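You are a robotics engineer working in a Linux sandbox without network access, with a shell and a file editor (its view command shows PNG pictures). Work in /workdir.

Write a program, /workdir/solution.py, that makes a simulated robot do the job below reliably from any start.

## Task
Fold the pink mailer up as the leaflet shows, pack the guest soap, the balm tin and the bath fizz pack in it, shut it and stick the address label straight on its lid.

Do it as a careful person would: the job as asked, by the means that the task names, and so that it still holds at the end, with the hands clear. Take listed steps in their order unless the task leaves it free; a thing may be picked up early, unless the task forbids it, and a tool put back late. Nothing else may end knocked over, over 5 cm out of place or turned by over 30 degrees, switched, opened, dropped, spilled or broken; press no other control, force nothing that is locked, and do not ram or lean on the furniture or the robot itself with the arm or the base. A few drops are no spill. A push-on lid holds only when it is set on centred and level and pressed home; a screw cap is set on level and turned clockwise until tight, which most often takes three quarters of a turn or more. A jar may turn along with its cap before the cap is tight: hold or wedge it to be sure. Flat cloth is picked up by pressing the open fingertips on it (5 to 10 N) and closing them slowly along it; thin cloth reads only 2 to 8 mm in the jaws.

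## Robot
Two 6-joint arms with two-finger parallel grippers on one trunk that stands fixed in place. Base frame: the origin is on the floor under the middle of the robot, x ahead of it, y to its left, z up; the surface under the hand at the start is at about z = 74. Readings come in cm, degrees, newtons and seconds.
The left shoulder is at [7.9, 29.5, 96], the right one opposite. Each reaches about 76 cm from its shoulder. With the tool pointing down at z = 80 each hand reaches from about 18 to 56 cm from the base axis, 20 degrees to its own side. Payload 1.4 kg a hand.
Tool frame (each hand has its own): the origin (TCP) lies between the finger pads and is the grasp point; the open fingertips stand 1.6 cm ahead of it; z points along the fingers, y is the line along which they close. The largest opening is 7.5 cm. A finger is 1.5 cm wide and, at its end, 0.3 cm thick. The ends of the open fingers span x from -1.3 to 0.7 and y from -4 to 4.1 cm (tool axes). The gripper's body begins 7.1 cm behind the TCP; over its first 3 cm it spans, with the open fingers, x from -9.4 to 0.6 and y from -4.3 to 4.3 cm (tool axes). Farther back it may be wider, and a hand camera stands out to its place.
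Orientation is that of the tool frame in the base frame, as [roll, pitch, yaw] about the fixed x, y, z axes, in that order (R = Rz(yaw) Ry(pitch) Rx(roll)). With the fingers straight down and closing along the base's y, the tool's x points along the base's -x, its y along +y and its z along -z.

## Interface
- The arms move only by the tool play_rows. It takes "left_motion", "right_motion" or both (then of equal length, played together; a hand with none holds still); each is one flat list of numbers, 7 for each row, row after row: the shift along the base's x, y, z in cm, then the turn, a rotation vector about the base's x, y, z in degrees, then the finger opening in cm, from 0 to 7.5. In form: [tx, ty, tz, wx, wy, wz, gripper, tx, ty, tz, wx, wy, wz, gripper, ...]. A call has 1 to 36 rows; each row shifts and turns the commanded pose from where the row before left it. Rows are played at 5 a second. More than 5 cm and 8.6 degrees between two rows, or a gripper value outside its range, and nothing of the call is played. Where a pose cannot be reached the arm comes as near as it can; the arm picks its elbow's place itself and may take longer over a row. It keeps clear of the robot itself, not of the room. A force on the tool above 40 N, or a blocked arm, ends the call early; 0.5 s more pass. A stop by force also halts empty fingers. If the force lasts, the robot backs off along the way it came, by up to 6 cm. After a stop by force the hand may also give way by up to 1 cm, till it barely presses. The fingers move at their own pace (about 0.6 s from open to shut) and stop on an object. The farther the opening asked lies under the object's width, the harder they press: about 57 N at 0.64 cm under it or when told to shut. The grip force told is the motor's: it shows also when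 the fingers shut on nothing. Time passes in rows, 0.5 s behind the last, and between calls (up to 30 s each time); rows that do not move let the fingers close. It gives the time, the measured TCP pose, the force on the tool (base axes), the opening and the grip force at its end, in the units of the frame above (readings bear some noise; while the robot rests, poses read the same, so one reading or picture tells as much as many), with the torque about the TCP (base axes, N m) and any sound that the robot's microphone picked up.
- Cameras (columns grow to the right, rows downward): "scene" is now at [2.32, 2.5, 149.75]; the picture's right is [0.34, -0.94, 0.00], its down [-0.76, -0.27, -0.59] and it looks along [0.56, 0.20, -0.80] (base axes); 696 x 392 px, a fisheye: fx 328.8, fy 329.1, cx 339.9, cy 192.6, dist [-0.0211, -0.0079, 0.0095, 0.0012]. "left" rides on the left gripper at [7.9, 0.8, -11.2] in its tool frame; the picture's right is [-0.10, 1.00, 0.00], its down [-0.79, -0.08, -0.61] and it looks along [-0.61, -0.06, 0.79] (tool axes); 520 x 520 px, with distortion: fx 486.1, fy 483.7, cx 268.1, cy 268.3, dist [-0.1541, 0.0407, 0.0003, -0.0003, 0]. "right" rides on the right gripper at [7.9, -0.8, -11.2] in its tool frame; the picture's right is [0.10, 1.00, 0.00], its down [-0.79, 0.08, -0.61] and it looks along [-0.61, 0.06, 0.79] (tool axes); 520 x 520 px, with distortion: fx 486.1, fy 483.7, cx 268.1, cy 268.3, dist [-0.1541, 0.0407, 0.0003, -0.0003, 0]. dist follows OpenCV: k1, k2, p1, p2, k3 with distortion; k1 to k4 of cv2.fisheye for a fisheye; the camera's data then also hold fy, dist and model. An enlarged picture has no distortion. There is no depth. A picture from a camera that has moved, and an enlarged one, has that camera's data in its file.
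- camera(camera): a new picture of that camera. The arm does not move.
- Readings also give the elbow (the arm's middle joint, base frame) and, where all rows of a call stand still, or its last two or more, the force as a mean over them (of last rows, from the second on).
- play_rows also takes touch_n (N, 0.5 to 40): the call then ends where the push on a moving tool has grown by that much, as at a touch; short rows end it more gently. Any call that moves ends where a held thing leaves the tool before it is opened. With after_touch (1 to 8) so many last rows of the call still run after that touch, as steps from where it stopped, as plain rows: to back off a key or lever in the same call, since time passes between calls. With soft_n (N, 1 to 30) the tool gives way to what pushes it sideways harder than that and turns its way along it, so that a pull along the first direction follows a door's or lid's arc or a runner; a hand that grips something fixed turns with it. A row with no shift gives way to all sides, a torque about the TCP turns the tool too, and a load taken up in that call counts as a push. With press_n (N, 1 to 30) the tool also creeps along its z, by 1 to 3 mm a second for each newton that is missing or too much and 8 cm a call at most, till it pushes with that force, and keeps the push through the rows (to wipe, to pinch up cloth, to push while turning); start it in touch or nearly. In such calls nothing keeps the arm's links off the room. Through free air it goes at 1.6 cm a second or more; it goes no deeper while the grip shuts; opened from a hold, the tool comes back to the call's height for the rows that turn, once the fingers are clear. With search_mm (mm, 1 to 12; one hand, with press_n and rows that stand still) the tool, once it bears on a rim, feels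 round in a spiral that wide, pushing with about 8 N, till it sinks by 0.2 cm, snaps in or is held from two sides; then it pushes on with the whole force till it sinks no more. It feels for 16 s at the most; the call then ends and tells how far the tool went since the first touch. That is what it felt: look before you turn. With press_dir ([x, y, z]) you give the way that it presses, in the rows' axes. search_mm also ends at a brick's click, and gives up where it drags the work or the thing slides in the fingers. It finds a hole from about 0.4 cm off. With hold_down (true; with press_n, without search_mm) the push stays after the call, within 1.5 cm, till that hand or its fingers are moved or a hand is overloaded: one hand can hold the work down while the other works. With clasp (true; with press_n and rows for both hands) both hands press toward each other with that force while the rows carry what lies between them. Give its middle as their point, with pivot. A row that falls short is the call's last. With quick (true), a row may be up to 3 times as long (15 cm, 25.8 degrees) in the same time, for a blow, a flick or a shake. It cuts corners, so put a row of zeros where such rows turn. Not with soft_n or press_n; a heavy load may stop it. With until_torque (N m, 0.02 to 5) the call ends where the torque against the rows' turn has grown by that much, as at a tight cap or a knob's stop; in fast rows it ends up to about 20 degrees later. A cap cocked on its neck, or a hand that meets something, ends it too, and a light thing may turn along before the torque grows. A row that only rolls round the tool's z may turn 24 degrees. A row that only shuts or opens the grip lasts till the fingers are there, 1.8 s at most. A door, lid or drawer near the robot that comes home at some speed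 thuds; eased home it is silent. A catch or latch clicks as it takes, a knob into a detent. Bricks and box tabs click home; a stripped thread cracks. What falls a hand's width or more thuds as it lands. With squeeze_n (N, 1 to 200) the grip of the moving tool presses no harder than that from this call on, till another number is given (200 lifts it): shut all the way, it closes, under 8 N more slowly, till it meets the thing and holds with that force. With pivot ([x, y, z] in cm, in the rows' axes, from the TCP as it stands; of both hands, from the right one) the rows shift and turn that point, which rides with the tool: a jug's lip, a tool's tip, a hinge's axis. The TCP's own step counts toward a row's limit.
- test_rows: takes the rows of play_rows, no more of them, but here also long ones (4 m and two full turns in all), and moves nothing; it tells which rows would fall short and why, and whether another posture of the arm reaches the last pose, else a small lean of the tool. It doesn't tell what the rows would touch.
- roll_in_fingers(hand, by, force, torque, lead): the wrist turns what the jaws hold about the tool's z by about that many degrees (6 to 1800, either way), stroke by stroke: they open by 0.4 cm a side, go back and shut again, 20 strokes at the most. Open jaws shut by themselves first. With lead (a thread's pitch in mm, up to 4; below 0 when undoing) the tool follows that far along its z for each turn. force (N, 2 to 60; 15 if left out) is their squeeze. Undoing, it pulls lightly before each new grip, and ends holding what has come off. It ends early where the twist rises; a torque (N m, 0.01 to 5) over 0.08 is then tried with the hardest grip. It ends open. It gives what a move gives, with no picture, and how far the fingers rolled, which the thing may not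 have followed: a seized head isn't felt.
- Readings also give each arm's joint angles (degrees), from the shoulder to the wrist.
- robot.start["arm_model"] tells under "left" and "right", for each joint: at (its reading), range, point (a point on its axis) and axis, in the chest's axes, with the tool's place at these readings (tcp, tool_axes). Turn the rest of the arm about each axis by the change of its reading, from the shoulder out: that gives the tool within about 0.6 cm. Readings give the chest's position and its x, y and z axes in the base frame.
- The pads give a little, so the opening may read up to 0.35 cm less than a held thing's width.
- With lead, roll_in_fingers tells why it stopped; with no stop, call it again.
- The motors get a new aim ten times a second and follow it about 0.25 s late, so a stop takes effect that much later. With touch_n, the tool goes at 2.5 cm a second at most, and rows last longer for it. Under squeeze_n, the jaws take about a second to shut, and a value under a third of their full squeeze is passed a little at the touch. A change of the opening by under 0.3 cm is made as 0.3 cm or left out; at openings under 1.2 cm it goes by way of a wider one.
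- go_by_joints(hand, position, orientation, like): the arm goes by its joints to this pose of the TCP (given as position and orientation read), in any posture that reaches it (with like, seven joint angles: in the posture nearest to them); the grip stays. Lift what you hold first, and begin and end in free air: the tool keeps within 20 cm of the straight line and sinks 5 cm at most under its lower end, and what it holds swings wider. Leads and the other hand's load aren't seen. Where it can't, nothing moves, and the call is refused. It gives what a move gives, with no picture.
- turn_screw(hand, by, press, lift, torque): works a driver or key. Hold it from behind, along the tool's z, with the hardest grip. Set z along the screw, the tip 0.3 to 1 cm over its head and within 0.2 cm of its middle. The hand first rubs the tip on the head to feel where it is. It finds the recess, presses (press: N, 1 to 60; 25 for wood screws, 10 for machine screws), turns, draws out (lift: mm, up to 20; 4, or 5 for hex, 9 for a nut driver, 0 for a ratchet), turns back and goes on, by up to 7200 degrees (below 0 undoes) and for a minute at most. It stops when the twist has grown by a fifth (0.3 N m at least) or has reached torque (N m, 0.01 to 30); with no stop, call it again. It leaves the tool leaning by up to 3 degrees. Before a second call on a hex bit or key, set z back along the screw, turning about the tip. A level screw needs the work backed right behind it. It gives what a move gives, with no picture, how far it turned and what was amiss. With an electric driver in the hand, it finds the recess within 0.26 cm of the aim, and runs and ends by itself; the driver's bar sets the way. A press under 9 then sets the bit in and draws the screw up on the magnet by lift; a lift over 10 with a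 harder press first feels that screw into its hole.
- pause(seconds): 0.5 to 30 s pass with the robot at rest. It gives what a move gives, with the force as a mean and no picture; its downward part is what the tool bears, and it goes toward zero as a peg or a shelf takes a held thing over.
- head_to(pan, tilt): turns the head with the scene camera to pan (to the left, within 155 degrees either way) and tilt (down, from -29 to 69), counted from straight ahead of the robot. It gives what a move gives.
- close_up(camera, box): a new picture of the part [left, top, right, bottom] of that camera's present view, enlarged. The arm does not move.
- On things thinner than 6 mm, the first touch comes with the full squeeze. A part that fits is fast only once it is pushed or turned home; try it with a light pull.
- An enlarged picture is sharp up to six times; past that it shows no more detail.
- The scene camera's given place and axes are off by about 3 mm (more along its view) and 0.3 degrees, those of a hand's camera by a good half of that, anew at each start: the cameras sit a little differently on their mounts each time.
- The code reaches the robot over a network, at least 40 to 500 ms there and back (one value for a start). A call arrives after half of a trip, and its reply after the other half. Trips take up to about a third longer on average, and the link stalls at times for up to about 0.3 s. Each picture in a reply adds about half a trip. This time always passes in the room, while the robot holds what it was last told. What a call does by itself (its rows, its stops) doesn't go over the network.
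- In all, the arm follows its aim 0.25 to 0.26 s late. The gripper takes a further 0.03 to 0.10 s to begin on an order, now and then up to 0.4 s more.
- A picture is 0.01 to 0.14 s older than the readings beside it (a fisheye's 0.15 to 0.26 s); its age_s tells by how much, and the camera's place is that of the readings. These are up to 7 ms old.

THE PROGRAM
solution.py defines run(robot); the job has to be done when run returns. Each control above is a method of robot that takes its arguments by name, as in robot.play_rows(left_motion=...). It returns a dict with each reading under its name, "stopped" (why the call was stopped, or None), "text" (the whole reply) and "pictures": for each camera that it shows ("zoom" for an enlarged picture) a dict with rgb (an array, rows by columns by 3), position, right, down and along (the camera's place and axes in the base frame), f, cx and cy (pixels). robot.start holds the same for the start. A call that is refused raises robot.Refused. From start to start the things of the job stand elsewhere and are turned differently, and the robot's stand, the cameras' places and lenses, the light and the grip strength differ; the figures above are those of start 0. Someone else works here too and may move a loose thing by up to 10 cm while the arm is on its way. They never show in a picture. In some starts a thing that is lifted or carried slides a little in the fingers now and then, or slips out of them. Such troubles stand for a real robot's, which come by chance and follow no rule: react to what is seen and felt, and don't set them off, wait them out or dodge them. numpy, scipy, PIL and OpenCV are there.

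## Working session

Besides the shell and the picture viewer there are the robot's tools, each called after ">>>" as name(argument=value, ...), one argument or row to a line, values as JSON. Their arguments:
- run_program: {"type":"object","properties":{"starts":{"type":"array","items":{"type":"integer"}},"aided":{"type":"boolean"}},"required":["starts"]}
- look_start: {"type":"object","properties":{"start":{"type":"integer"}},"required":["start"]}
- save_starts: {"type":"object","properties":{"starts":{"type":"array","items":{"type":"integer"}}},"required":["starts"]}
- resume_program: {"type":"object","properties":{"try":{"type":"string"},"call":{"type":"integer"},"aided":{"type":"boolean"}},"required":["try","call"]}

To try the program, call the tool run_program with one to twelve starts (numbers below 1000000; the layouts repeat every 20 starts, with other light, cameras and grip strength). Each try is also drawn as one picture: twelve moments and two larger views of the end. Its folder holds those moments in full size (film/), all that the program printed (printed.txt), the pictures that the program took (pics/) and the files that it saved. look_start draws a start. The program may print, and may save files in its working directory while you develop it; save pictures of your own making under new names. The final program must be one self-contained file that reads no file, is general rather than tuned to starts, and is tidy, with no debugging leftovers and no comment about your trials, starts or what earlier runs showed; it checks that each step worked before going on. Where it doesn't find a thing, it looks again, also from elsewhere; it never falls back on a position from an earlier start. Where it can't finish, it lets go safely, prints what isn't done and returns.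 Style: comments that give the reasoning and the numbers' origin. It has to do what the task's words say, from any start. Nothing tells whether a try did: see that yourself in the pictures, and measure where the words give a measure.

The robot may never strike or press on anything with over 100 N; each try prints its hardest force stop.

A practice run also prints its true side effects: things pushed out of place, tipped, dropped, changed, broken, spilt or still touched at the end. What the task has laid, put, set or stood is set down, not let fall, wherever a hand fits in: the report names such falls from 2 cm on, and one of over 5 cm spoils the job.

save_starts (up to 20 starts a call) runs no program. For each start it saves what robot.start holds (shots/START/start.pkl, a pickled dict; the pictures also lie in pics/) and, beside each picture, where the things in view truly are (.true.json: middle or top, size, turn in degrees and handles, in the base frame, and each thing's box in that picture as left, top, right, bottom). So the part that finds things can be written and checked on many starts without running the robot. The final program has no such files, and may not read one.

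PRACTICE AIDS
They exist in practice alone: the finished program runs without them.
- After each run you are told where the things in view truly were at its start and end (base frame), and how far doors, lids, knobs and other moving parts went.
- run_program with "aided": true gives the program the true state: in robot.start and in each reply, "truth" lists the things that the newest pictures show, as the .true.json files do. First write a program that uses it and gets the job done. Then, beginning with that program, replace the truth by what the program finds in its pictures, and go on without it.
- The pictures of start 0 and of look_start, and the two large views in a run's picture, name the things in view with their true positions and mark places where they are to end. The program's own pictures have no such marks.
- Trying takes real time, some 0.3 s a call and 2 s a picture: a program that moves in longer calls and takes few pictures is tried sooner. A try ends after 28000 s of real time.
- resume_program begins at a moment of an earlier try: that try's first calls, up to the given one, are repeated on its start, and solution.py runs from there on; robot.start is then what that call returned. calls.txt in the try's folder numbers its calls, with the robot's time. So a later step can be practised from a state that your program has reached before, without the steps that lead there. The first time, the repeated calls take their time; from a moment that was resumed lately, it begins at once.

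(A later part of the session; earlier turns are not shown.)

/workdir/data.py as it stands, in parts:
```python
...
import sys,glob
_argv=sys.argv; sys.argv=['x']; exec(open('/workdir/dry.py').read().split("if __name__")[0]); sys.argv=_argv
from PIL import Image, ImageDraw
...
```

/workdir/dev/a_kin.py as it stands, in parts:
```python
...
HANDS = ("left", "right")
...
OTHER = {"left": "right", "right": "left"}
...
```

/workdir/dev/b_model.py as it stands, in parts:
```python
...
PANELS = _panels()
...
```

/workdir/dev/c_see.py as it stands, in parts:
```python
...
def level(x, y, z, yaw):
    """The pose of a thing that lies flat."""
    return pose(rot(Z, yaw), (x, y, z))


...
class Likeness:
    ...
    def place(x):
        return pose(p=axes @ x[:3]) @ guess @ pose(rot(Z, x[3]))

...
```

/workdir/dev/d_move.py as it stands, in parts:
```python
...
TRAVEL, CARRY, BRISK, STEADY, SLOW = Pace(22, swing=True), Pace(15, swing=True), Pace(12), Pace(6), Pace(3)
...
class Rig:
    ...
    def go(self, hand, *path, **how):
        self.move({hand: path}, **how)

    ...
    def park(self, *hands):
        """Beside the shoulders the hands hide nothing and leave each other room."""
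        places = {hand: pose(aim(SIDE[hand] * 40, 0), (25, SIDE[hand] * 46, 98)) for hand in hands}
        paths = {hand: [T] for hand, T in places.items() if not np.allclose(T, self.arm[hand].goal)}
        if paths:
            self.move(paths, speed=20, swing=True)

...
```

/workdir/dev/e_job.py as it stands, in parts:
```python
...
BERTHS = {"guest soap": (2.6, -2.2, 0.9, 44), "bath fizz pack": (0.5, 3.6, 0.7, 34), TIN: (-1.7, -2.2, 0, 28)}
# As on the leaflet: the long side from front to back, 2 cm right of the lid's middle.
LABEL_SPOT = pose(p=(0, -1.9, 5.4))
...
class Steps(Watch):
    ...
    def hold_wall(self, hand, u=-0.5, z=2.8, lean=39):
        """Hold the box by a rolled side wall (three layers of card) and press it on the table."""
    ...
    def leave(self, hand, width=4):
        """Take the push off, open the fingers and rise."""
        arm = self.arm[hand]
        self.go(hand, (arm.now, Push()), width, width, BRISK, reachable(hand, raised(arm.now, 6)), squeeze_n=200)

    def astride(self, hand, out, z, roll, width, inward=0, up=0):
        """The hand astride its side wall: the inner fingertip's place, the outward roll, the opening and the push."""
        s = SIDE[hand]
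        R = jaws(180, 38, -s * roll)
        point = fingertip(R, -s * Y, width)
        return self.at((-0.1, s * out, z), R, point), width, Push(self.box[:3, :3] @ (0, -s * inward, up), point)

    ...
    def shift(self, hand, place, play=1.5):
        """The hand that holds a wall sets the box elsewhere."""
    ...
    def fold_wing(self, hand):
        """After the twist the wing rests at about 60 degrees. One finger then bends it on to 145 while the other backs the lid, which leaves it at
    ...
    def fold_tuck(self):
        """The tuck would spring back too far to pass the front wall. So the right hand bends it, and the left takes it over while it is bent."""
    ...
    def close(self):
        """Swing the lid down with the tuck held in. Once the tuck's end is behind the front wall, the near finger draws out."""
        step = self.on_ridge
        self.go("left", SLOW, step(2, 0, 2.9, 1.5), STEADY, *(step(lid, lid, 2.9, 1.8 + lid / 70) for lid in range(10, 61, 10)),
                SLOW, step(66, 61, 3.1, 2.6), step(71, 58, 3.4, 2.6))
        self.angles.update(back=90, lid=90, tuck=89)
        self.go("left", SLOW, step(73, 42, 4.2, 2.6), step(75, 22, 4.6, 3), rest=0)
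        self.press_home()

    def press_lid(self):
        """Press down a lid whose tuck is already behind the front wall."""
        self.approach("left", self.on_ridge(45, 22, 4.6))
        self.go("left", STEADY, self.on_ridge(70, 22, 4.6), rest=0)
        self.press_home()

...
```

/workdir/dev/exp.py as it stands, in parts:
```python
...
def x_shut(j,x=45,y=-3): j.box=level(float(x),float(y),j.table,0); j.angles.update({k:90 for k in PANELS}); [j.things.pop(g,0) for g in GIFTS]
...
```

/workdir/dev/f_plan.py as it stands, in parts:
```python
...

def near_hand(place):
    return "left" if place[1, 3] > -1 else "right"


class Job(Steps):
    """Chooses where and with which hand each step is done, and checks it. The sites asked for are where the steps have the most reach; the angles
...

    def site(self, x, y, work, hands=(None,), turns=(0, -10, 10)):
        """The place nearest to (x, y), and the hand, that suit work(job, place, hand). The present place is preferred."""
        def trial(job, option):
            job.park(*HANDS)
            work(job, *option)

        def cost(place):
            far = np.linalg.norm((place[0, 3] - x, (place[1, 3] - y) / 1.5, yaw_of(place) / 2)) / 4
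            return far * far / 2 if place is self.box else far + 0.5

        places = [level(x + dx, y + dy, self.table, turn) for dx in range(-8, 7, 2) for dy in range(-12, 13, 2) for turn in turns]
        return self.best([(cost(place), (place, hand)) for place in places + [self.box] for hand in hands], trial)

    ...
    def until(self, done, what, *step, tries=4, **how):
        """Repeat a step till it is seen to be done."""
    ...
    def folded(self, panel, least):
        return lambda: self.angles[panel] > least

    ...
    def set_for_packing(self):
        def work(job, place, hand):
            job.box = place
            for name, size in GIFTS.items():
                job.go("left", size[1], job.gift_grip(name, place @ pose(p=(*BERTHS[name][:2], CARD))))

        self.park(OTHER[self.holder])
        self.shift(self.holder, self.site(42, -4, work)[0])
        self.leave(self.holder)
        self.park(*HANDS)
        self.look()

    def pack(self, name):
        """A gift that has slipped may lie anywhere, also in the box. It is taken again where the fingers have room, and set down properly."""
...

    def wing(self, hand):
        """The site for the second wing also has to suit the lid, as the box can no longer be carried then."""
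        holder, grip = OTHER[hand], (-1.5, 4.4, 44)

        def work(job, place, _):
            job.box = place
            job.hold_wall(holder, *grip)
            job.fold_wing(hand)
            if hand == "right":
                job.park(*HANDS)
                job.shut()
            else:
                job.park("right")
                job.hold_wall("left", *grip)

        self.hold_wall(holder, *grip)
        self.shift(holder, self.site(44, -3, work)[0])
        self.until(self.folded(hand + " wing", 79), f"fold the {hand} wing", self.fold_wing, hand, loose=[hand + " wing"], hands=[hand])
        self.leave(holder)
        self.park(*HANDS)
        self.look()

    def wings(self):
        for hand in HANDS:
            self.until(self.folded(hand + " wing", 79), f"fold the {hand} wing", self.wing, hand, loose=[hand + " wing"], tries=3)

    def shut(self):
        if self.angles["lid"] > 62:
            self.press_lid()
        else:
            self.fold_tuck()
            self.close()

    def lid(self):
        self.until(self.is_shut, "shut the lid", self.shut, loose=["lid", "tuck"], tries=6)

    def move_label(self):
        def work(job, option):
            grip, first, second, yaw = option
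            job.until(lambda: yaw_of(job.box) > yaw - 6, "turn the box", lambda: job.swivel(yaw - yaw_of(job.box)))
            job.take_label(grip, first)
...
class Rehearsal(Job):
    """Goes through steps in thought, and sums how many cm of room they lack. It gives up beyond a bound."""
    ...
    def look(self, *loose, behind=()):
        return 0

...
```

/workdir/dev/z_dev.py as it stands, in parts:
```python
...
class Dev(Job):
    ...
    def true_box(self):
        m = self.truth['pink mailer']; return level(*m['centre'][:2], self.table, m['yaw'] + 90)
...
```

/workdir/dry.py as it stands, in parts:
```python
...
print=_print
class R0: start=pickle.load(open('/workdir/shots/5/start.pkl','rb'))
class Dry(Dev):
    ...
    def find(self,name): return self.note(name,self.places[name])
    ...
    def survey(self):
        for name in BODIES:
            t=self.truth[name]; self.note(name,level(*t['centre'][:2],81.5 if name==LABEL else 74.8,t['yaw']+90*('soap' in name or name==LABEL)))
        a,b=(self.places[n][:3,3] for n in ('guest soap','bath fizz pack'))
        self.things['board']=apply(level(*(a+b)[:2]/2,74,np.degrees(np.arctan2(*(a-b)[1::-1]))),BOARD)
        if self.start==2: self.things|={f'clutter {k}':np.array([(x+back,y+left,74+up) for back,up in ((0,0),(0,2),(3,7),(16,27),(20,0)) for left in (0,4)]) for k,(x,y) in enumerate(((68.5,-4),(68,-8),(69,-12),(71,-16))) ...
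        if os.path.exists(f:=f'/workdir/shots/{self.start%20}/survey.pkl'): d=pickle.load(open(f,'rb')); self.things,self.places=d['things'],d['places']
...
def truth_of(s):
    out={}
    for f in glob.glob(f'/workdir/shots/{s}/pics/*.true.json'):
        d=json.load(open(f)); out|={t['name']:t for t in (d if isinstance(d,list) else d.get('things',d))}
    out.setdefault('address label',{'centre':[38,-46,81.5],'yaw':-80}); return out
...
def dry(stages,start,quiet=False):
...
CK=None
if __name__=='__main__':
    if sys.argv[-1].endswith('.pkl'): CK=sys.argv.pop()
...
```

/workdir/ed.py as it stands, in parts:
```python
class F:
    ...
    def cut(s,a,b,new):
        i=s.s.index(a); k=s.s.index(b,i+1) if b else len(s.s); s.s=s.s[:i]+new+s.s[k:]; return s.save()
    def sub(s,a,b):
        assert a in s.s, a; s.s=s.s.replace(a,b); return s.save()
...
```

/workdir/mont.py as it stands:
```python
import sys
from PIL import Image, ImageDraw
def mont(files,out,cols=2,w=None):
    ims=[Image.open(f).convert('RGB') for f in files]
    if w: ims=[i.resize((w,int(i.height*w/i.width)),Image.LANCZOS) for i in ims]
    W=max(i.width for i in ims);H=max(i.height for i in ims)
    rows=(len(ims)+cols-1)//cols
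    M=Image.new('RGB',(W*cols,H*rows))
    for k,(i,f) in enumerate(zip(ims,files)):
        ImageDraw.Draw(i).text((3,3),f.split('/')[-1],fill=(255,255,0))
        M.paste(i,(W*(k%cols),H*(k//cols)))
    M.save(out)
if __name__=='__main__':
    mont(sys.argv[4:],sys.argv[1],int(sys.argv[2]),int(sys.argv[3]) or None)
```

```bash
cd /workdir && sed -n 1,300p dev/d_move.py
```

```text
# ---- Moving ----------------------------------------------------------------------------------------------------------------------------------------

TIP = np.array([0, 0, 1.6])
OPEN = 7.5
# N m for each degree that a joint lags behind its aim, from the force readings against that lag.
STIFFNESS = np.radians([80, 80, 80, 10, 10, 10])


class Push:
    """An item of a path: the force (base axes) that a point of the tool is to exert from there on."""

    def __init__(self, force=(0, 0, 0), point=TIP):
        self.force, self.point = np.r_[force, np.subtract(point, TIP)], point


class Pace:
    """An item of a path: the fingertips' speed (cm/s) from there on. With swing the arm finds its own way round obstacles."""

    def __init__(self, speed, swing=False):
        self.speed, self.swing = speed, swing


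TRAVEL, CARRY, BRISK, STEADY, SLOW = Pace(22, swing=True), Pace(15, swing=True), Pace(12), Pace(6), Pace(3)


class Failed(Exception):
    """A step did not work."""


def tool(p, R, point=TIP):
    """The TCP pose that puts a point of the tool at p."""
    return pose(R, np.asarray(p, float) - R @ point)


def rows_needed(hand, a, b, speed):
    """At 5 rows a second, for fingertips that go at that speed (cm/s); no joint turns by more than 7 degrees a row."""
    way = np.linalg.norm(apply(fk(hand, b), TIP) - apply(fk(hand, a), TIP))
    return int(np.ceil(max(way / speed * 5, abs(b - a).max() / min(7, speed * 1.2)) - 1e-6))


def straight(hand, start, end, count):
    """Joint angles that take the fingertips along a straight line."""
    a, b = (fk(hand, q) @ pose(p=TIP) for q in (start, end))
    line = np.linspace(start, end, count + 1)[1:]
    for k in range(count - 1):
        q, margin = ik(hand, blend(a, b, (k + 1) / count) @ pose(p=-TIP))
        if margin > 0 and abs(q - line[k]).max() < 45:
            line[k] = q
    return line


def slack(q, way):
    """How far the joints stand off their readings: shoulder and wrist sag with their level reach, and the unloaded joints have play."""
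    upper, fore, hand = np.cos(np.radians([90 - q[1], q[1] + q[2] - 90 - FORE_BEND, q[1] + q[2] + q[3] - 90]))
    return np.array([0, 0.33 * upper + 0.2 * fore, 0, 1.4 * hand, 0, 0]) - way * (0.13, 0.1, 0, 0, 0.15, 0.13)


class Arm:
    """One arm: q, grip and push are what is wanted, sent is the commanded pose, way is the side (-1 to 1) toward which each joint last moved. The
    errors of joints (offset), shoulder (stand) and camera (mount) and the joints' lags (bias, friction) are found by calibrating."""

    spring, carried = np.zeros(6), ()

    def __init__(self, hand, reply):
        self.hand = hand
        self.sent = read_pose(hand, reply)
        self.q = ik(hand, self.sent)[0]
        self.grip = OPEN
        self.offset, self.stand, self.mount = np.zeros(6), np.eye(4), np.eye(4)
        self.way = np.zeros(6)
        self.friction = np.array([0.35, 1.5, 1.0, 1.0, 0.9, 0.65])
        self.bias = np.array([0, -0.3, 0.1, -0.2, 0, 0])
        self.push = Push().force
        self.note(reply)

    def note(self, reply):
        self.read = read_pose(self.hand, reply)
        self.q_read = ik(self.hand, self.read)[0]
        self.width, self.joints = reply[self.hand + "_width"], list(reply[self.hand + "_joint angles"])

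    def motors(self, q):
        """The readings at which the real arm puts its tool where the ideal one does at q."""
        q = ik(self.hand, inv(self.stand) @ fk(self.hand, q))[0]
        return q - self.offset - slack(q, self.way)

    @property
    def goal(self):
        return fk(self.hand, self.q)

    @property
    def now(self):
        """Where the tool really is."""
        return self.stand @ fk(self.hand, self.q_read + self.offset + slack(self.q_read, self.way))

    @property
    def parts(self):
        return arm_parts(self.hand, ik(self.hand, self.now)[0], self.width)

    @property
    def aimed_parts(self):
        """The arm as it is commanded: the robot checks that against itself, though a push keeps the real arm short of it."""
        return arm_parts(self.hand, self.motors(self.q) + self.yielding(self.q, self.push), self.grip)

    def yielding(self, q, push):
        """By how many degrees the joints give way under a push."""
        return jacobian(self.hand, q, TIP + push[3:])[:3].T @ push[:3] / STIFFNESS

    def command(self, q, push):
        """The pose to command: each joint is aimed past q by its friction and by what the push makes it yield. A lasting hard push eases the
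        friction."""
        spring = self.yielding(q, push)
        turn = spring - self.spring if np.allclose(q, self.q) else q - self.q
        self.way = 0.5 * self.way if push[2] < -6 and np.allclose(turn, 0) else np.clip(self.way + turn / 0.15, -1, 1)
        self.q, self.push, self.spring = q, push, spring
        aimed = np.clip(self.motors(q) + self.bias + self.friction * self.way + spring, LOW + 0.3, HIGH - 0.3)
        return fk(self.hand, aimed)


class Rig:
    """The robot: its moves, pictures and calibration."""

    def __init__(self, robot):
        self.robot = robot
        self.arm = {hand: Arm(hand, robot.start) for hand in HANDS}
        self.table = 74.0
        self.scene_mount = np.eye(4)
        self.clicks, self.rolled, self.laid, self.guise = 0, (), frozenset(), {name: name for name in BODIES}
        self.box = self.board = self.head = self.holder = self.label_held = None
        self.angles, self.things, self.places, self.wood = dict.fromkeys(PANELS, 0.0), {}, {}, {}

    def call(self, name, **arguments):
        try:
            reply = getattr(self.robot, name)(**arguments)
        except self.robot.Refused as why:
            raise Failed(f"{name} was refused: {why}") from why
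        self.clicks += sum(line.count("click") for line in reply["text"].splitlines() if line.startswith("heard"))
        if "left_position" in reply:
            for arm in self.arm.values():
                arm.note(reply)
        return reply

    def sampled(self, hand, path, speed, swing):
        """Joint angles, opening and push, one for each row, along a path. Its items are poses, openings, pushes
        and paces; those in one tuple are reached together."""
        arm = self.arm[hand]
        q, grip, push, out = arm.q, arm.grip, arm.push, []
        for item in path:
            end, width, force, n = q, grip, push, 0
            for goal in item if isinstance(item, tuple) else [item]:
                if isinstance(goal, Pace):
                    speed, swing = goal.speed, goal.swing
                elif isinstance(goal, Push):
                    force = goal.force
                    n = max(n, 1, np.linalg.norm((force - push)[:3]) / 6)
                elif np.isscalar(goal):
                    width, n = goal, max(n, 1)
                else:
                    end, margin = ik(hand, goal)
                    if margin < -2.5:
                        raise Failed(f"the {hand} hand cannot reach {goal[:3, 3].round(1)}")
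            if swing and end is not q:
                corners = self.route(hand, q, end, max(grip, width))
                line = np.concatenate([np.linspace(a, b, rows_needed(hand, a, b, speed) + 1)[1:] for a, b in zip(corners, corners[1:])])
            else:
                line = straight(hand, q, end, max(int(np.ceil(n)), rows_needed(hand, q, end, speed)))
            for k, step in enumerate(line):
                t = (k + 1) / len(line)
                out.append((step, grip + t * (width - grip), push + t * (force - push)))
            q, grip, push = end, width, force
        return out

    def obstacles(self, hand):
        other = self.arm[OTHER[hand]]
        card = list(panel_bodies(self.box, self.angles).values()) if self.box is not None else []
        return [*TRUNK, block((0, 99), (-99, 99), (60, self.table)), *card, *self.things.values(), *arm_parts(other.hand, other.q, other.grip)]

    def route(self, hand, start, end, width):
        """Corners of a way through free air, in joint angles: the direct one, or else ever wider detours and variations of the best so far,
        till one is clear."""
        fences, rng = Fences(self.obstacles(hand)), np.random.default_rng(0)

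        def room(q):
            return fences.gaps(arm_parts(hand, q, width) + [apply(fk(hand, q), body) for body in self.arm[hand].carried])

        # Each part keeps 2 cm from each obstacle, or the gap that it has at the way's ends.
        needed, best = np.minimum(2, np.minimum(room(start), room(end))) - 0.3, (-np.inf, None)
        for count in range(240):
            if count > 40 and count % 2 and len(best[1]) > 2:
                spread, stops = 4, best[1][1:-1]
            else:
                spread, stops = 2 + count / 16, [start + t * (end - start) for t in sorted(rng.random(2 if count else 0))]
            corners = [start, end]
            for stop in stops:
                via, margin = ik(hand, pose(p=spread * (rng.normal(size=3) * 0.6 + 0.4 * Z)) @ fk(hand, stop))
                corners[-1:] = [via, end] if margin > 2 else [end]
            worst = np.inf
            for q in rng.permutation(np.concatenate([np.linspace(a, b, rows_needed(hand, a, b, 9) + 2) for a, b in zip(corners, corners[1:])])):
                worst = min(worst, (room(q) - needed).min())
                if worst < best[0]:
                    break
            else:
                best = worst, corners
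                if worst >= 0:
                    break
        if best[0] < 0: G = np.array([room(q) - needed for q in np.concatenate([np.linspace(a, b, 20) for a, b in zip(best[1], best[1][1:])])]); k, i, j = np.unravel_index(G.argmin(), G.shape); print('   route', hand, round(best[0], 1), f'{k}/{len(G)} part {i}', (['trunk'] * 3 + ['table'] + list(PANELS) + list(self.things) + ['arm'] * 20)[j], needed[i, j].round(1), fk(hand, start)[:3, 3].round(), fk(hand, end)[:3, 3].round())  #dev
        return best[1]

    def move(self, paths, speed=6.0, swing=False, rest=1, **options):
        """Play paths ({hand: items}) together, then rest for some rows. Openings under 1.2 cm would go by way of a wider one, so they mean shut."""
        steps = {hand: self.sampled(hand, path, speed, swing) for hand, path in paths.items()}
        rows = []
        for k in range(max(map(len, steps.values())) + rest):
            rows.append({})
            for hand, step in steps.items():
                arm = self.arm[hand]
                q, arm.grip, push = step[min(k, len(step) - 1)]
                rows[-1][hand] = arm.command(q, push), arm.grip * (arm.grip >= 1.2)
            self.dev_check({hand: (0, T) for hand, (T, _) in rows[-1].items()})  #dev
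        self.play(rows, **options)

    def short_steps(self, rows):
        """The rows, with others put between them where a step is over the limit of 5 cm or 8.6 degrees."""
        before, out = {hand: arm.sent for hand, arm in self.arm.items()}, []
        for row in rows:
            parts = 1 + int(max((np.linalg.norm(between(before[hand], T).reshape(2, 3), axis=1) / (4.9, 8.5)).max() for hand, (T, _) in row.items()))
            out += [{hand: (blend(before[hand], T, (n + 1) / parts), width) for hand, (T, width) in row.items()} for n in range(parts)]
            before = {hand: T for hand, (T, _) in row.items()}
        return out

    def play(self, rows, **options):
        """Send rows ({hand: (commanded pose, opening)}). A call that ends early leaves the commanded poses unknown, so they are set anew."""
        while rows:
            rows = self.short_steps(rows)
            count = -(-len(rows) // -(-len(rows) // 36))
            motions = {hand + "_motion": [] for hand in rows[0]}
            for row in rows[:count]:
                for hand, (T, width) in row.items():
                    motions[hand + "_motion"] += [*between(self.arm[hand].sent, T).tolist(), float(width)]
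                    self.arm[hand].sent = T
            reply = self.call("play_rows", **motions, **options)
            short = re.search(r"\(row (\d+): ([^;]*); short by ([\d.]+) cm", reply["text"])
            gave = re.search(r"stopped in row (\d+).*the held thing left", reply["text"])
            # A joint has just grazed its stop: carry on from that row.
            if short and not reply["stopped"] and "meet" not in short[2] and float(short[3]) < 0.3:
                count = int(short[1])
                for hand, (T, _) in rows[count - 1].items():
                    self.command_anew(hand, T)
            elif reply["stopped"] or "out of reach" in reply["text"]:
                wanted = {hand: (arm.sent, arm.grip) for hand, arm in self.arm.items()}
                for hand, arm in self.arm.items():
                    self.command_anew(hand, arm.read)
                if not gave or any(len(arm.carried) for arm in self.arm.values()):
                    for arm in self.arm.values():
                        arm.q, arm.way, arm.push = ik(arm.hand, arm.now)[0], np.zeros(6), Push().force
                    raise Failed("a move ended early: " + str(reply["stopped"] or short and short[2]))
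                # A flap that gives way between the jaws is taken for a dropped thing: carry on from that row.
                count = min(count, int(gave[1]))
                self.play([wanted | rows[count - 1]])
            rows = rows[count:]

    def command_anew(self, hand, T):
        """Rows are relative, so an absolute move to about the present pose ties the commanded pose down."""
        arm = self.arm[hand]
        arm.sent = T
        try:
            self.call("go_by_joints", hand=hand, position=T[:3, 3].tolist(), like=arm.joints,
                      orientation=Rot.from_matrix(T[:3, :3]).as_euler("xyz", degrees=True).tolist())
        except Failed:
            arm.sent = arm.read

    def go(self, hand, *path, **how):
        self.move({hand: path}, **how)

    def zoom(self, middle, radius):
        """An enlarged scene picture of a ball of that radius."""
        spokes = np.array([self.scene.T[:3, k] * s for k in (0, 1) for s in (1, -1)])
        px = self.scene.project(np.asarray(middle) + radius * spokes)
        size = np.array(self.scene.rgb.shape[1::-1])
        box = np.r_[np.clip(px.min(0), 0, size - 20), np.clip(px.max(0), 20, size)]
        view = View(self.call("close_up", camera="scene", box=[int(b) for b in box])["pictures"]["zoom"])
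        view.T = view.T @ self.scene_mount
        return view

    def overview(self, pan=0, tilt=58):
        if self.head != (pan, tilt):
            self.head = pan, tilt
            self.call("head_to", pan=pan, tilt=tilt)
            self.call("pause", seconds=0.5)
        self.scene = View(self.call("camera", camera="scene")["pictures"]["scene"])
        self.scene.T = self.scene.T @ self.scene_mount
        return self.scene

    def hand_view(self, hand):
        arm = self.arm[hand]
        view = View(self.call("camera", camera=hand)["pictures"][hand])
        view.on_tool = inv(arm.read) @ view.T
        view.T = arm.now @ view.on_tool @ arm.mount
        return view
```

```bash
cd /workdir && cat > /tmp/map.py <<'E'
import sys; sys.argv=sys.argv[:1]+sys.argv[1:]
import os; os.environ['DBG']='1'
exec(open('/workdir/dry.py').read().split("if __name__")[0])
j=Dry(R0); j.park(*HANDS); j.truth=truth_of(16); j.box=j.true_box(); j.start=16; j.survey(); j.stage='x'
j.things={}
j.angles.update({k:90 for k in PANELS}); j.angles.update(lid=0,tuck=0)
code=sys.argv[1]
for x in range(38,53,2):
    row=[]
    for y in (-6,-3,0,3,6,9):
        r=Rehearsal(j,np.inf); r.box=level(x,y,74,float(sys.argv[2]) if len(sys.argv)>2 else 0)
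        try: exec(code)
        except NoRoom: pass
        k=max(r.lacks,key=r.lacks.get); row.append(f'{r.trouble:4.1f} {k[:3]+k[k.find(":"):][:11] if r.trouble else "":14}')
    print(x,*row)
E
python3 /tmp/map.py "r.shut()"; sed -n '/^def reachable/,/^$/p' dev/*.py; sed -n '/^def ik/,/^def [a-hj-z]/p' dev/a_kin.py; grep -n "^LOW\|^HIGH" -A1 dev/a_kin.py
```

```text
def reachable(hand, T):
    """T, or else what becomes of it when the joints stay within their limits."""
    return fk(hand, np.clip(ik(hand, T)[0], LOW + 1.5, HIGH - 1.5))

def ik(hand, T):
    """Joint angles for a TCP pose and the margin (degrees) to the nearest limit; below 0 it is out of reach."""
    R = T[:3, :3]
    w = T[:3, 3] - R @ TCP_FROM_WRIST - (6, 30 * SIDE[hand], 96)
    q1 = np.degrees(np.arctan2(w[1], w[0]))
    M = rot(Z, -q1) @ R @ TOOL_HOME.T
    pitch = np.arctan2(-M[2, 0], M[0, 0])
    if pitch < -np.pi / 2:
        pitch += 2 * np.pi
    q5 = np.degrees(np.arcsin(np.clip(M[1, 0], -1, 1)))
    q6 = np.degrees(np.arctan2(-M[1, 2], M[1, 1]))
    r, h = np.hypot(w[0], w[1]) - 2 - WRIST * np.cos(pitch), w[2] + WRIST * np.sin(pitch)
    d = np.hypot(r, h)
    bend = np.degrees(np.arccos(np.clip((d * d - UPPER ** 2 - FORE ** 2) / (2 * UPPER * FORE), -1, 1)))
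    q2 = np.degrees(np.arctan2(r, h) - np.arccos(np.clip((d * d + UPPER ** 2 - FORE ** 2) / (2 * UPPER * d), -1, 1)))
    q3 = bend + FORE_BEND
    q = np.array([q1, q2, q3, np.degrees(pitch) - q2 - q3 + 90, q5, q6])
    return q, min((q - LOW).min(), (HIGH - q).min(), 5 * (UPPER + FORE - 0.5 - d))


def reachable(hand, T):
77:LOW = np.array([-140., -88, 2, -88, -88, -118])
78:HIGH = np.array([140., 118, 175, 88, 88, 118])
79-Traceback (most recent call last):
  File "/tmp/map.py", line 12, in <module>
    try: exec(code)
         ~~~~^^^^^^
  File "<string>", line 1, in <module>
  File "<string>", line 2041, in shut
  File "<string>", line 1607, in fold_tuck
  File "<string>", line 1558, in twist
  File "<string>", line 1005, in approach
  File "<string>", line 861, in go
  File "<string>", line 2102, in move
  File "<string>", line 289, in gaps
ValueError: operands could not be broadcast together with shapes (0,) (17,1,706) 
```

```bash
cd /workdir && sed -i "s/^j.things={}/j.things={'x':block((90,91),(0,1),(74,75))}/" /tmp/map.py; python3 /tmp/map.py "r.shut()"
```

```text
38  inf rea:twist       inf rea:twist       inf rea:twist       inf rea:twist       inf rea:twist       inf rea:close     
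40  inf rea:twist       inf rea:twist       inf rea:twist       inf rea:twist       inf rea:close       inf rea:close     
42  inf rea:twist       inf rea:twist       inf rea:twist       6.0 rea:draw_back   inf rea:close       inf rea:close     
44  inf rea:twist       inf rea:twist       4.8 rea:draw_back   1.8 rea:draw_back   2.0 rea:draw_back   1.5 rea:close     
46  5.6 rea:twist       3.8 rea:draw_back   1.8 rea:draw_back   1.7 rea:draw_back   0.0 rea:draw_back   0.0               
48  inf rea:fold_tuck   inf rea:fold_tuck   2.7 rea:draw_back   0.1 rea:draw_back   0.0                 0.0               
50  inf rea:fold_tuck   inf rea:fold_tuck   inf rea:fold_tuck   inf rea:fold_tuck   inf rea:fold_tuck   inf rea:fold_tuck 
52  inf rea:fold_tuck   inf rea:fold_tuck   inf rea:fold_tuck   inf rea:fold_tuck   inf rea:twist       inf rea:twist     
```

```bash
cd /workdir && echo second; python3 /tmp/map.py "r.angles['right wing']=0; r.hold_wall('left',-1.5,4.4,44); r.fold_wing('right'); r.park(*HANDS)"; echo first; python3 /tmp/map.py "r.angles['right wing']=r.angles['left wing']=0; r.hold_wall('right',-1.5,4.4,44); r.fold_wing('left'); r.park('right'); r.hold_wall('left',-1.5,4.4,44)"; sed -i 's/range(38,53,2)/eval(os.environ.get("XS","range(38,53,2)"))/; s/in (-6,-3,0,3,6,9)/in eval(os.environ.get("YS","(-6,-3,0,3,6,9)"))/' /tmp/map.py;  XS="range(43,51)" YS="(1,3,5,7,9,11)" python3 /tmp/map.py "r.shut()"
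```

```text
second
38  3.0 tru:hold_wall   3.3 tru:hold_wall   3.6 tru:hold_wall   3.9 tru:hold_wall   4.3 tru:hold_wall   4.7 tru:hold_wall 
40  0.0                 0.0                 0.0                 0.3 tru:hold_wall   0.7 tru:hold_wall   1.0 tru:hold_wall 
42  0.0                 0.0                 0.0                 0.0                 0.0                 0.0               
44  0.0                 0.0                 0.0                 0.0                 0.0                 0.0               
46  0.0                 0.0                 0.0                 0.0                 0.0                 0.0               
48  0.0                 0.0                 0.0                 0.0                 0.0                 0.0               
50  0.0                 0.0                 0.0                 0.0                 0.0                 0.0               
52  0.0                 0.0                 0.0                 0.0                 0.0                 0.9 rea:fold_wing 
first
38  4.1 tru:hold_wall   3.7 tru:hold_wall   3.6 tru:hold_wall   3.9 tru:hold_wall   4.3 tru:hold_wall   4.7 tru:hold_wall 
40  0.5 tru:hold_wall   0.1 tru:hold_wall   0.0                 0.3 tru:hold_wall   0.7 tru:hold_wall   1.0 tru:hold_wall 
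42  0.0                 0.0                 0.0                 0.0                 0.0                 0.0               
44  0.0                 0.0                 0.0                 0.0                 0.0                 0.0               
46  0.0                 0.0                 0.0                 0.0                 0.0                 0.0               
48  0.0                 0.0                 0.0                 0.0                 0.0                 0.0               
50  0.0                 0.0                 0.0                 0.0                 0.0                 0.0               
52  0.0                 0.0                 0.0                 0.0                 0.0                 0.0               
43  5.6 rea:twist       3.5 rea:draw_back   3.0 rea:draw_back   inf rea:close       inf rea:close       inf rea:close     
44  3.9 rea:draw_back   1.8 rea:draw_back   1.9 rea:draw_back   1.8 rea:close       1.5 rea:close       1.7 rea:close     
45  2.3 rea:draw_back   1.7 rea:draw_back   1.3 rea:draw_back   0.1 rea:draw_back   0.3 rea:close       0.4 rea:close     
46  1.8 rea:draw_back   1.7 rea:draw_back   0.6 rea:draw_back   0.0                 0.0                 0.0               
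47  1.8 rea:draw_back   0.9 rea:draw_back   0.0                 0.0                 0.0                 0.0               
48  1.8 rea:draw_back   0.1 rea:draw_back   0.0                 0.0                 0.0                 0.0               
49  inf rea:fold_tuck   inf rea:fold_tuck   1.7 rea:fold_tuck   1.3 rea:fold_tuck   1.0 rea:fold_tuck   2.2 rea:twist     
50  inf rea:fold_tuck   inf rea:fold_tuck   inf rea:fold_tuck   inf rea:fold_tuck   inf rea:fold_tuck   inf rea:twist     
```

```bash
cd /workdir && cat > PC <<'E'
#!/bin/bash
# PC run : picture number -> call number and time
cd /workdir/runs/$1; paste <(ls pics | grep png | tail -n +4) <(grep -E 'close_up|camera' calls.txt) | awk '{printf "%s:%s(%ds) ", $1, $2, $3}' | sed 's/_zoom.png//g; s/.png//g'; echo
E
chmod +x PC; ls runs/132_start57/pics | head -8; ./PC 132_start57 | cut -c1-1500; ./PC 132_start50 | cut -c1-900
```

```text
000_left.json
000_left.png
000_right.json
000_right.png
000_scene.json
000_scene.png
005_scene.json
005_scene.png
005_scene:4(6s) 006:5(7s) 009_left:7(12s) 011_left:9(16s) 014_left:11(20s) 016_left:13(23s) 019_left:15(27s) 021_left:17(31s) 025_right:20(43s) 028_right:22(47s) 030_right:24(52s) 033_right:26(54s) 035_right:28(59s) 038_right:30(63s) 041_scene:32(71s) 042:33(72s) 043_scene:34(72s) 044:35(73s) 045_scene:36(73s) 046:37(74s) 047_scene:38(74s) 048:39(75s) 049_scene:40(75s) 050:41(75s) 051:42(76s) 054:44(82s) 064:51(103s) 067:53(109s) 092:73(147s) 094:75(153s) 118:95(191s) 120:97(196s) 127:103(211s) 129:105(214s) 137:111(229s) 139:113(233s) 163:134(284s) 166:136(291s) 179:148(320s) 182:150(327s) 195:162(356s) 197:164(362s) 204:170(384s) 207:172(390s) 212:177(402s) 213:178(403s) 253:215(472s) 285:245(532s) 317:275(593s) 322:279(605s) 324:281(613s) 331:287(635s) 333:289(641s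) 338:294(652s) 367:321(709s) 372:326(718s) 375:329(725s) 399:352(768s) 402:355(776s) 403:356(777s) 406_left:358(781s) 412:364(794s) 413_left:365(795s) 417:369(807s) 418:370(808s) 419:371(808s) 421_left:373(816s) 428:379(830s) 429_left:380(831s) 433:384(842s) 434:385(843s) 435:386(843s) 437_left:388(848s) 443:394(861s) 444_left:395(862s) 449:399(873s) 450:400(874s) 452:402(877s) 456:406(883s) 463:413(904s) 472:421(921s) 475:424(930s) 477:426(935s) 481:430(941s) 483:432(951s) 491:439(972s) 499:447(988s) 502:450(998s) 504:452(1005s) 511:459(1017s) 516:463(1036s) 522:469(1059s) 524_left:471(1067s) 526:473(1074s) 527:474(1074s) 528:475(1075s) 534:480(1088s) 536:482(1094s) 537:483(1094s) 546:492(1125s) 547:493(1126s) 
005_scene:4(6s) 006:5(6s) 008_left:7(10s) 011_left:9(13s) 013_left:11(17s) 016_left:13(19s) 018_left:15(22s) 021_left:17(26s) 025_right:20(38s) 028_right:22(41s) 030_right:24(45s) 033_right:26(47s) 035_right:28(51s) 038_right:30(55s) 041_scene:32(63s) 042:33(63s) 043_scene:34(63s) 044:35(64s) 045_scene:36(64s) 046:37(64s) 047_scene:38(64s) 048:39(64s) 049_scene:40(65s) 050:41(65s) 051:42(65s) 054:44(70s) 064:51(92s) 066:53(96s) 076:60(117s) 078:62(122s) 103:82(156s) 105:84(161s) 129:104(195s) 131:106(200s) 138:112(213s) 140:114(216s) 147:120(230s) 150:122(234s) 175:144(284s) 177:146(290s) 191:158(317s) 193:160(323s) 207:172(349s) 209:174(355s) 216:180(376s) 218:182(382s) 225:188(402s) 227:190(408s) 234:196(429s) 236:198(434s) 243:204(455s) 244:205(455s) 246:207(462s) 253:213(483s) 255:215(488s) 262:221(509s) 264:223(515s) 271:229(535s) 273:231(541s) 280:237(562s) 281:238(562s) 283:240(56
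```

```bash
cd /workdir && python3 mont.py pics/m.png 4 380 runs/132_start57/pics/{204,213,253,285,317,338,367}_zoom.png runs/132_start50/pics/175_zoom.png
```

```text
(no output)
```

View /workdir/pics/m.png

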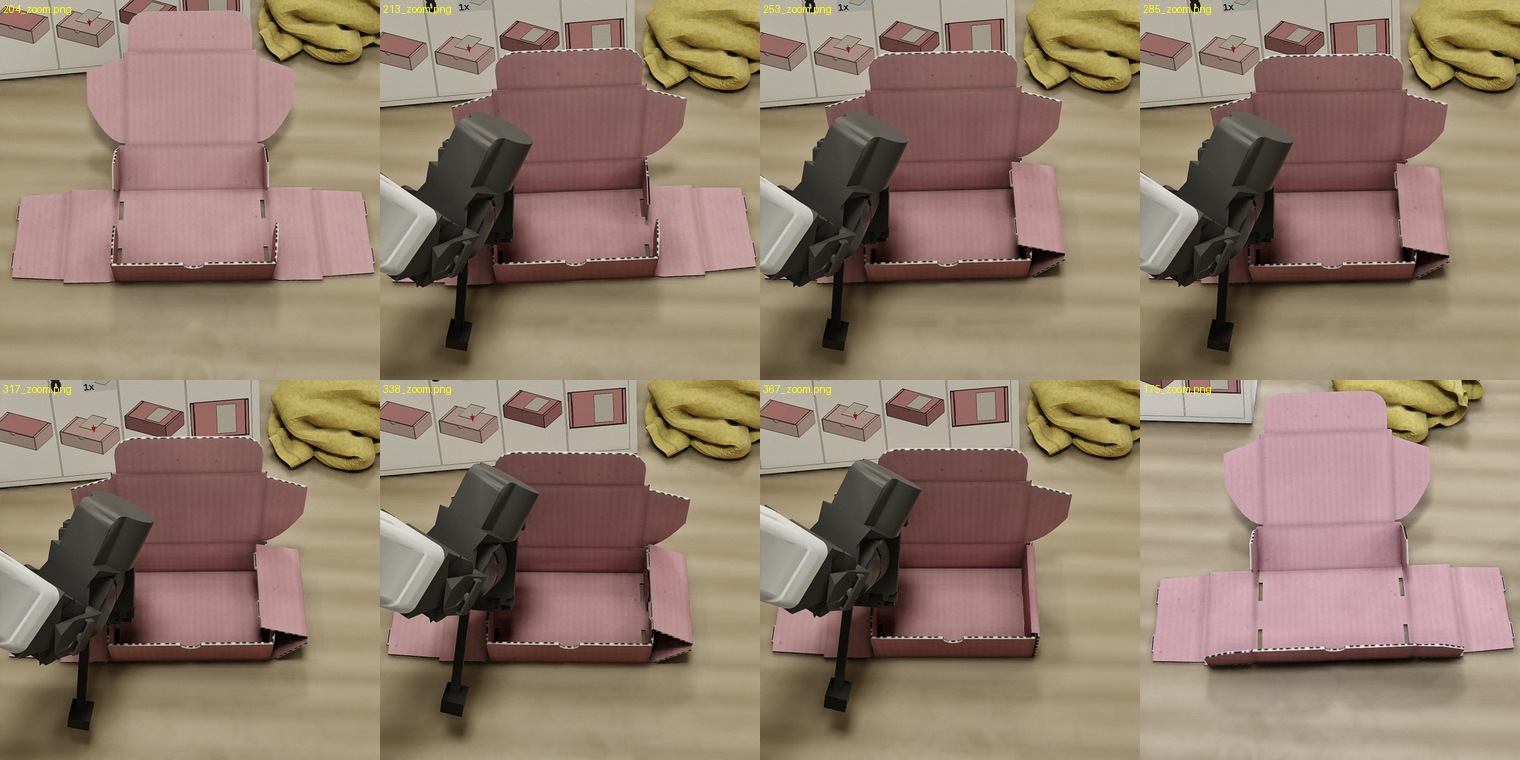

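```bash
cd /workdir && PYTHONPATH=. python3 - <<'E'
from ed import F
f=F('f_')
f.sub('''    def site(self, x, y, work, hands=(None,), turns=(0, -10, 10)):
        """The place nearest to (x, y), and the hand, that suit work(job, place, hand). The present place is preferred."""''',
'''    def site(self, x, y, work, hands=(None,), turns=(0, -10, 10), fee=0.5):
        """The place nearest to (x, y), and the hand, that suit work(job, place, hand). Any place but the present one costs a fee."""''')
f.sub("else far + 0.5","else far + fee")
f.cut("    def wing(self, hand):","    def wings(self):",'''    def wing(self, hand):
        """The site for the second wing is to suit the lid as well."""
        holder = OTHER[hand]

        def work(job, place, _):
            job.box = place
            job.hold_wall(holder, *BEFORE_WING)
            job.fold_wing(hand)
            if hand == "right":
                job.park(*HANDS)
                job.close()
            else:
                job.park("right")
                job.hold_wall("left", *BEFORE_WING)

        self.hold_wall(holder, *BEFORE_WING)
        self.shift(holder, self.site(*LID_SITE, work)[0])
        self.until(self.folded(hand + " wing", 79), f"fold the {hand} wing", self.fold_wing, hand, loose=[hand + " wing"], hands=[hand])
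        self.release()

''')
f.cut("    def shut(self):","    def lid(self):",'''    def shut(self):
        def work(job, place, hand):
            if place is not job.box:
                job.hold_wall(hand, *BEFORE_WING)
                job.shift(hand, place, 0)
                job.release()
            job.close()

        if self.angles["lid"] > 62:
            self.press_lid()
        else:
            work(self, *self.site(*LID_SITE, work, HANDS, fee=2.5))

''')
f.sub('''        self.leave(self.holder)
        self.park(*HANDS)
        self.look()

    def pack(self''','''        self.release()

    def pack(self''')
f.sub('''def near_hand(place):''','''# Both hands reach the upright lid's end only within 3 cm of this place.
LID_SITE = 46.5, 6


def near_hand(place):''')
f.sub('''--


# Both hands reach''','''--

# Both hands reach''')
e=F('e_')
e.sub('''        step = self.on_ridge
        self.go("left", SLOW, step(2, 0, 2.9, 1.5)''','''        self.fold_tuck()
        step = self.on_ridge
        self.go("left", SLOW, step(2, 0, 2.9, 1.5)''')
e.sub('''    def astride(self, hand''','''    def release(self):
        self.leave(self.holder)
        self.park(*HANDS)
        self.look()

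    def astride(self, hand''')
e.sub('''# As on the leaflet: the long side''','''# A hold on a side wall (u, z, lean) that is over the gifts and clear of a folded wing.
BEFORE_WING = -1.5, 4.4, 44
# As on the leaflet: the long side''')
E
cat ed.py; grep -n "def wing" -B2 -A24 dev/f_plan.py | tail -12; time ./D ALL $(seq 0 19) | cut -c1-420
```

```text
class F:
    def __init__(s,p): s.p=p if '/' in p or p.endswith('.py') else __import__('glob').glob(f'/workdir/dev/{p}*.py')[0]; s.s=open(s.p).read()
    def cut(s,a,b,new):
        i=s.s.index(a); k=s.s.index(b,i+1) if b else len(s.s); s.s=s.s[:i]+new+s.s[k:]; return s.save()
    def sub(s,a,b):
        assert a in s.s, a; s.s=s.s.replace(a,b); return s.save()
    def save(s): open(s.p,'w').write(s.s); return s
313-            self.press_lid()
314-        else:
315-            work(self, *self.site(*LID_SITE, work, HANDS, fee=2.5))
316-
317-    def lid(self):
318-        self.until(self.is_shut, "shut the lid", self.shut, loose=["lid", "tuck"], tries=6)
319-
320-    def move_label(self):
321-        def work(job, option):
322-            grip, first, second, yaw = option
323-            job.until(lambda: yaw_of(job.box) > yaw - 6, "turn the box", lambda: job.swivel(yaw - yaw_of(job.box)))
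324-            job.take_label(grip, first)
0: best back_ears 1.0 [(34.4, -7.5, -2), None] {} best back_ears 1.0 [(34.4, -7.5, -2), None] {} best pack_all 1.2 [7.5, 0, 0, 0] {bath: 0.7}
1: best pack_all 2.2 [7.5, 0, 0, 0] {mailer: 1.8} best label 1.8 [(-4.5, -0.5, 110), 33, 33, -90] {reach: 1.8}
2: best back_ears 21.9 [((0, 14.5), (0, -14.5)), 115] {feeder: 2.1, clutter: 19.9} best pack_all 1.2 [7.5, 180, -6, 0] {}
5: best pack_all 1.1 [7.5, 0, 6, 0] {}
7: best back_ears 1.5 [(32.0, -6.0, 0), None] {} best front 2.2 [(40.0, -6.0, -10), left] {} best front 2.4 [(40.0, -6.0, -10), left] {clutter: 0.2} best front 1.4 [(40.0, -6.0, -10), left] {} best front 1.4 [(40.0, -6.0, -10), right] {} best front 1.4 [(40.0, -6.0, -10), left] {} best walls 1.3 [(40.0, -6.0, -10), right] {} best pack_all 1.0 [7.5, 0, 0, 0] {bath: 0.7}
6: best back_ears 3.4 [(28.0, 6.0, 0), None] {clutter: 1.4} best back_ears 1.0 [((15, 6), (0, -14.5)), 115] {} best back_ears 1.8 [((3, 9), (0, -14.5)), 95] {clutter: 1.0} best back_ears 2.4 [(28.0, 6.0, 0), None] {clutter: 1.4} best front 2.6 [(38.0, 8.0, 0), right] {clutter: 0.7} best front 7.5 [(38.0, 8.0, 0), right] {clutter: 5.7} best front 1.6 [(38.0, 8.0, 0), right] {clutter: 0.7} best front 1.6 [(38.0, 8.0, 0
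8: best front 1.1 [(38.0, 2.0, 0), right] {feeder: 0.3} best front 1.1 [(38.0, 2.0, 0), right] {feeder: 0.3} best walls 1.6 [(39.0, 6.0, 0), None] {}
9: best back_ears 1.1 [((0, 14.5), (0, -14.5)), 115] {clutter: 1.1} best label 1.8 [(-4.5, -0.5, 110), 33, 33, -90] {reach: 1.8}
10: best walls 1.2 [(41.0, 4.0, 0), None] {}
12: best front 1.8 [(38.0, 8.0, 0), right] {} best front 1.8 [(38.0, 8.0, 0), right] {} best walls 2.2 [(41.0, 10.0, 0), None] {feeder: 0.0}
16: best label 1.8 [(-4.5, -0.5, 110), 33, 33, -90] {reach: 1.8}
14: best front 2.2 [(38.0, -10.0, 0), right] {board: 0.0} best front 2.2 [(38.0, -10.0, 0), right] {board: 0.0} best front 1.4 [(38.0, -10.0, 0), right] {board: 0.0} best front 1.4 [(38.0, -10.0, 0), right] {board: 0.0} best front 1.4 [(38.0, -10.0, 0), left] {board: 0.0} best walls 2.2 [(41.0, -10.0, 0), right] {} best pack_all 0.9 [7.5, 0, 0, 0] {bath: 0.7} best wings 1.4 [(41.0, 0.0, 0), None] {} best wings 2.1 [(
18: best back_ears 1.8 [(32.0, -8.0, 0), None] {} best front 1.8 [(38.0, -8.0, 0), right] {} best front 1.8 [(38.0, -8.0, 0), right] {} best walls 1.8 [(41.0, -8.0, 0), right] {}
real	3m31.133s
user	6m51.385s
sys	0m0.811s
```

```bash
cd /workdir && DBG=1 ./D ALL 16 6 14 | sed 's/best \(back_ears\|front\|walls\|pack_all\) [^}]*}//g'; XS="range(43,53)" YS="(1,3,5,7,9,11)" python3 /tmp/map.py "r.angles.update(lid=90,tuck=89); g=label_grip(1,20); r.stick_label(g,33); r.smooth_label()"
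```

```text
16: best label 1.8 [(-4.5, -0.5, 110), 33, 33, -90] {reach:stick_label: 1.8}
14:        best wings 1.4 [(41.0, 0.0, 0), None] {} best wings 2.2 [(46.5, 0.0, 10), None] {board:hold_wall: 0.0, board:twist: 0.0, board:fold_wing: 0.0, board:park: 0.0, board:fold_tuck: 0.0, board:draw_back: 0.0, board:close: 0.0, board:press_home: 0.0} best lid 1.4 [(46.5, 0.0, 10), left] {board:twist: 0.0, board:fold_tuck: 0.0, board:draw_back: 0.0, board:park: 0.0, board:close: 0.0, board:press_home: 0.0}
6:            best label 3.5 [(-4.1, 1.1, -135), 72, 33, 30] {feeder:take_label: 0.4, reach:take_label: 0.1}
43  1.4 rea:stick_labe  inf rea:stick_labe  inf rea:stick_labe  inf rea:stick_labe  inf rea:stick_labe  inf rea:stick_labe
44  0.9 rea:stick_labe  1.8 rea:stick_labe  inf rea:stick_labe  inf rea:stick_labe  inf rea:stick_labe  inf rea:stick_labe
45  0.5 rea:stick_labe  1.3 rea:stick_labe  inf rea:stick_labe  inf rea:stick_labe  inf rea:stick_labe  inf rea:stick_labe
46  0.1 rea:stick_labe  0.9 rea:stick_labe  1.6 rea:stick_labe  inf rea:stick_labe  inf rea:stick_labe  inf rea:stick_labe
47  0.0                 0.5 rea:stick_labe  1.2 rea:stick_labe  1.9 rea:stick_labe  inf rea:stick_labe  inf rea:stick_labe
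48  0.0                 0.1 rea:stick_labe  0.8 rea:stick_labe  1.5 rea:stick_labe  inf rea:stick_labe  inf rea:stick_labe
49  0.0                 0.0                 0.5 rea:stick_labe  1.2 rea:stick_labe  1.8 rea:stick_labe  inf rea:stick_labe
50  0.0                 0.0                 0.1 rea:stick_labe  0.8 rea:stick_labe  1.5 rea:stick_labe  inf rea:stick_labe
51  0.0                 0.0                 0.0                 0.5 rea:stick_labe  1.1 rea:stick_labe  1.7 rea:stick_labe
52  0.0                 0.0                 0.0                 0.2 rea:stick_labe  0.8 rea:stick_labe  1.4 rea:stick_labe
```

```bash
cd /workdir && cat > /tmp/lab2.py <<'E'
import sys,os
exec(open('/workdir/dry.py').read().split("if __name__")[0])
def best(self, options, trial):
    least=np.inf
    for cost, option in sorted(options, key=lambda pair: pair[0]):
        if cost>=least: break
        r=Rehearsal(self,least-cost)
        try: trial(r,option); least=cost+r.trouble
        except NoRoom: pass
    raise StopIteration(least)
Job.best=best
for s in map(int,sys.argv[1:]):
    j=Dry(R0); j.park(*HANDS); j.truth=truth_of(s); j.box=j.true_box(); j.start=s; j.survey(); j.stage='x'
    row=[]
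    for x,y in ((49,3),(47.3,3),(47.3,4.3),(46,5.5),(47.3,6.3),(46,8)):
        x_shut(j,x,y)
        try: j.move_label()
        except StopIteration as e: row.append(f'{e.args[0]:5.1f}')
    print(s,*row)
E
export OMP_NUM_THREADS=1; (python3 /tmp/lab2.py $(seq 0 9) > /tmp/o1 &  python3 /tmp/lab2.py $(seq 10 19) > /tmp/o2; wait); cat /tmp/o1 /tmp/o2
```

```text
0   0.0   0.2   0.2   0.2   0.2   0.7
1   0.9   0.9   0.9   1.8   1.6   inf
2   0.0   0.0   0.0   0.0   0.0   0.1
3   0.0   0.2   0.2   0.2   0.2   0.7
4   0.0   0.2   0.2   0.2   0.2   0.7
5   0.0   0.0   0.0   0.0   0.0   1.7
6   9.5   4.3   4.2   3.5   4.1   3.5
7   0.0   0.2   0.2   0.2   0.2   0.7
8   0.0   0.2   0.2   0.2   0.2   0.7
9   0.7   0.9   0.9   1.8   2.0   inf
10   0.0   0.2   0.2   0.2   0.2   0.7
11   0.0   0.0   0.0   0.0   0.0   0.1
12   0.3   0.3   0.3   0.3   0.3   0.8
13   0.0   0.0   0.0   0.0   0.0   0.1
14   4.4   4.6   8.5  12.1  14.5  19.9
15   0.0   0.0   0.0   0.0   0.0   0.1
16   0.0   0.4   0.9   1.8   1.6   2.1
17   0.2   0.0   0.0   0.0   0.0   0.1
18   0.2   0.0   0.0   1.2   0.8   7.1
19   0.0   0.2   0.2   0.2   0.2   0.7
```

```bash
cd /workdir && XS="[46.5]" YS="[3.5]" python3 /tmp/map.py "
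_r=reachable
def reachable(h,T): print(ik(h,T)[0].round(), ik(h,r.arm[h].now)[0].round()); return _r(h,T)
r.close()"; grep -n "def park" -A8 dev/d_move.py; DBG=1 python3 dry.py "survey x_shut:47.3:0 label" 14 | cut -c1-200
```

```text
[ 36.  36. 147. -85.  12. -83.] [ 35.  41. 136. -79.  13. -83.]
[ 26.  24. 155. -81.  23. -84.] [ 35.  41. 136. -79.  13. -83.]
46.5  1.0 rea:draw_back 
302:    def park(self, *hands):
303-        """Beside the shoulders the hands hide nothing and leave each other room."""
304-        places = {hand: pose(aim(SIDE[hand] * 40, 0), (25, SIDE[hand] * 46, 98)) for hand in hands}
305-        paths = {hand: [T] for hand, T in places.items() if not np.allclose(T, self.arm[hand].goal)}
306-        if paths:
307-            self.move(paths, speed=20, swing=True)
308-
309-    def calibrate(self):
310-        """Find the flat blank, and view it with each hand's camera in six attitudes that spread over the wrist's range. Each view refines the errors
14 survey t=3 
   x_shut:47.3:0 t=3 
   label t=67 cmd hands=0.3[3, 0]@10 card=0.2[3, 3]@10 stuff=0.9[0, 0]@4 joint=6.8[5]@13
```

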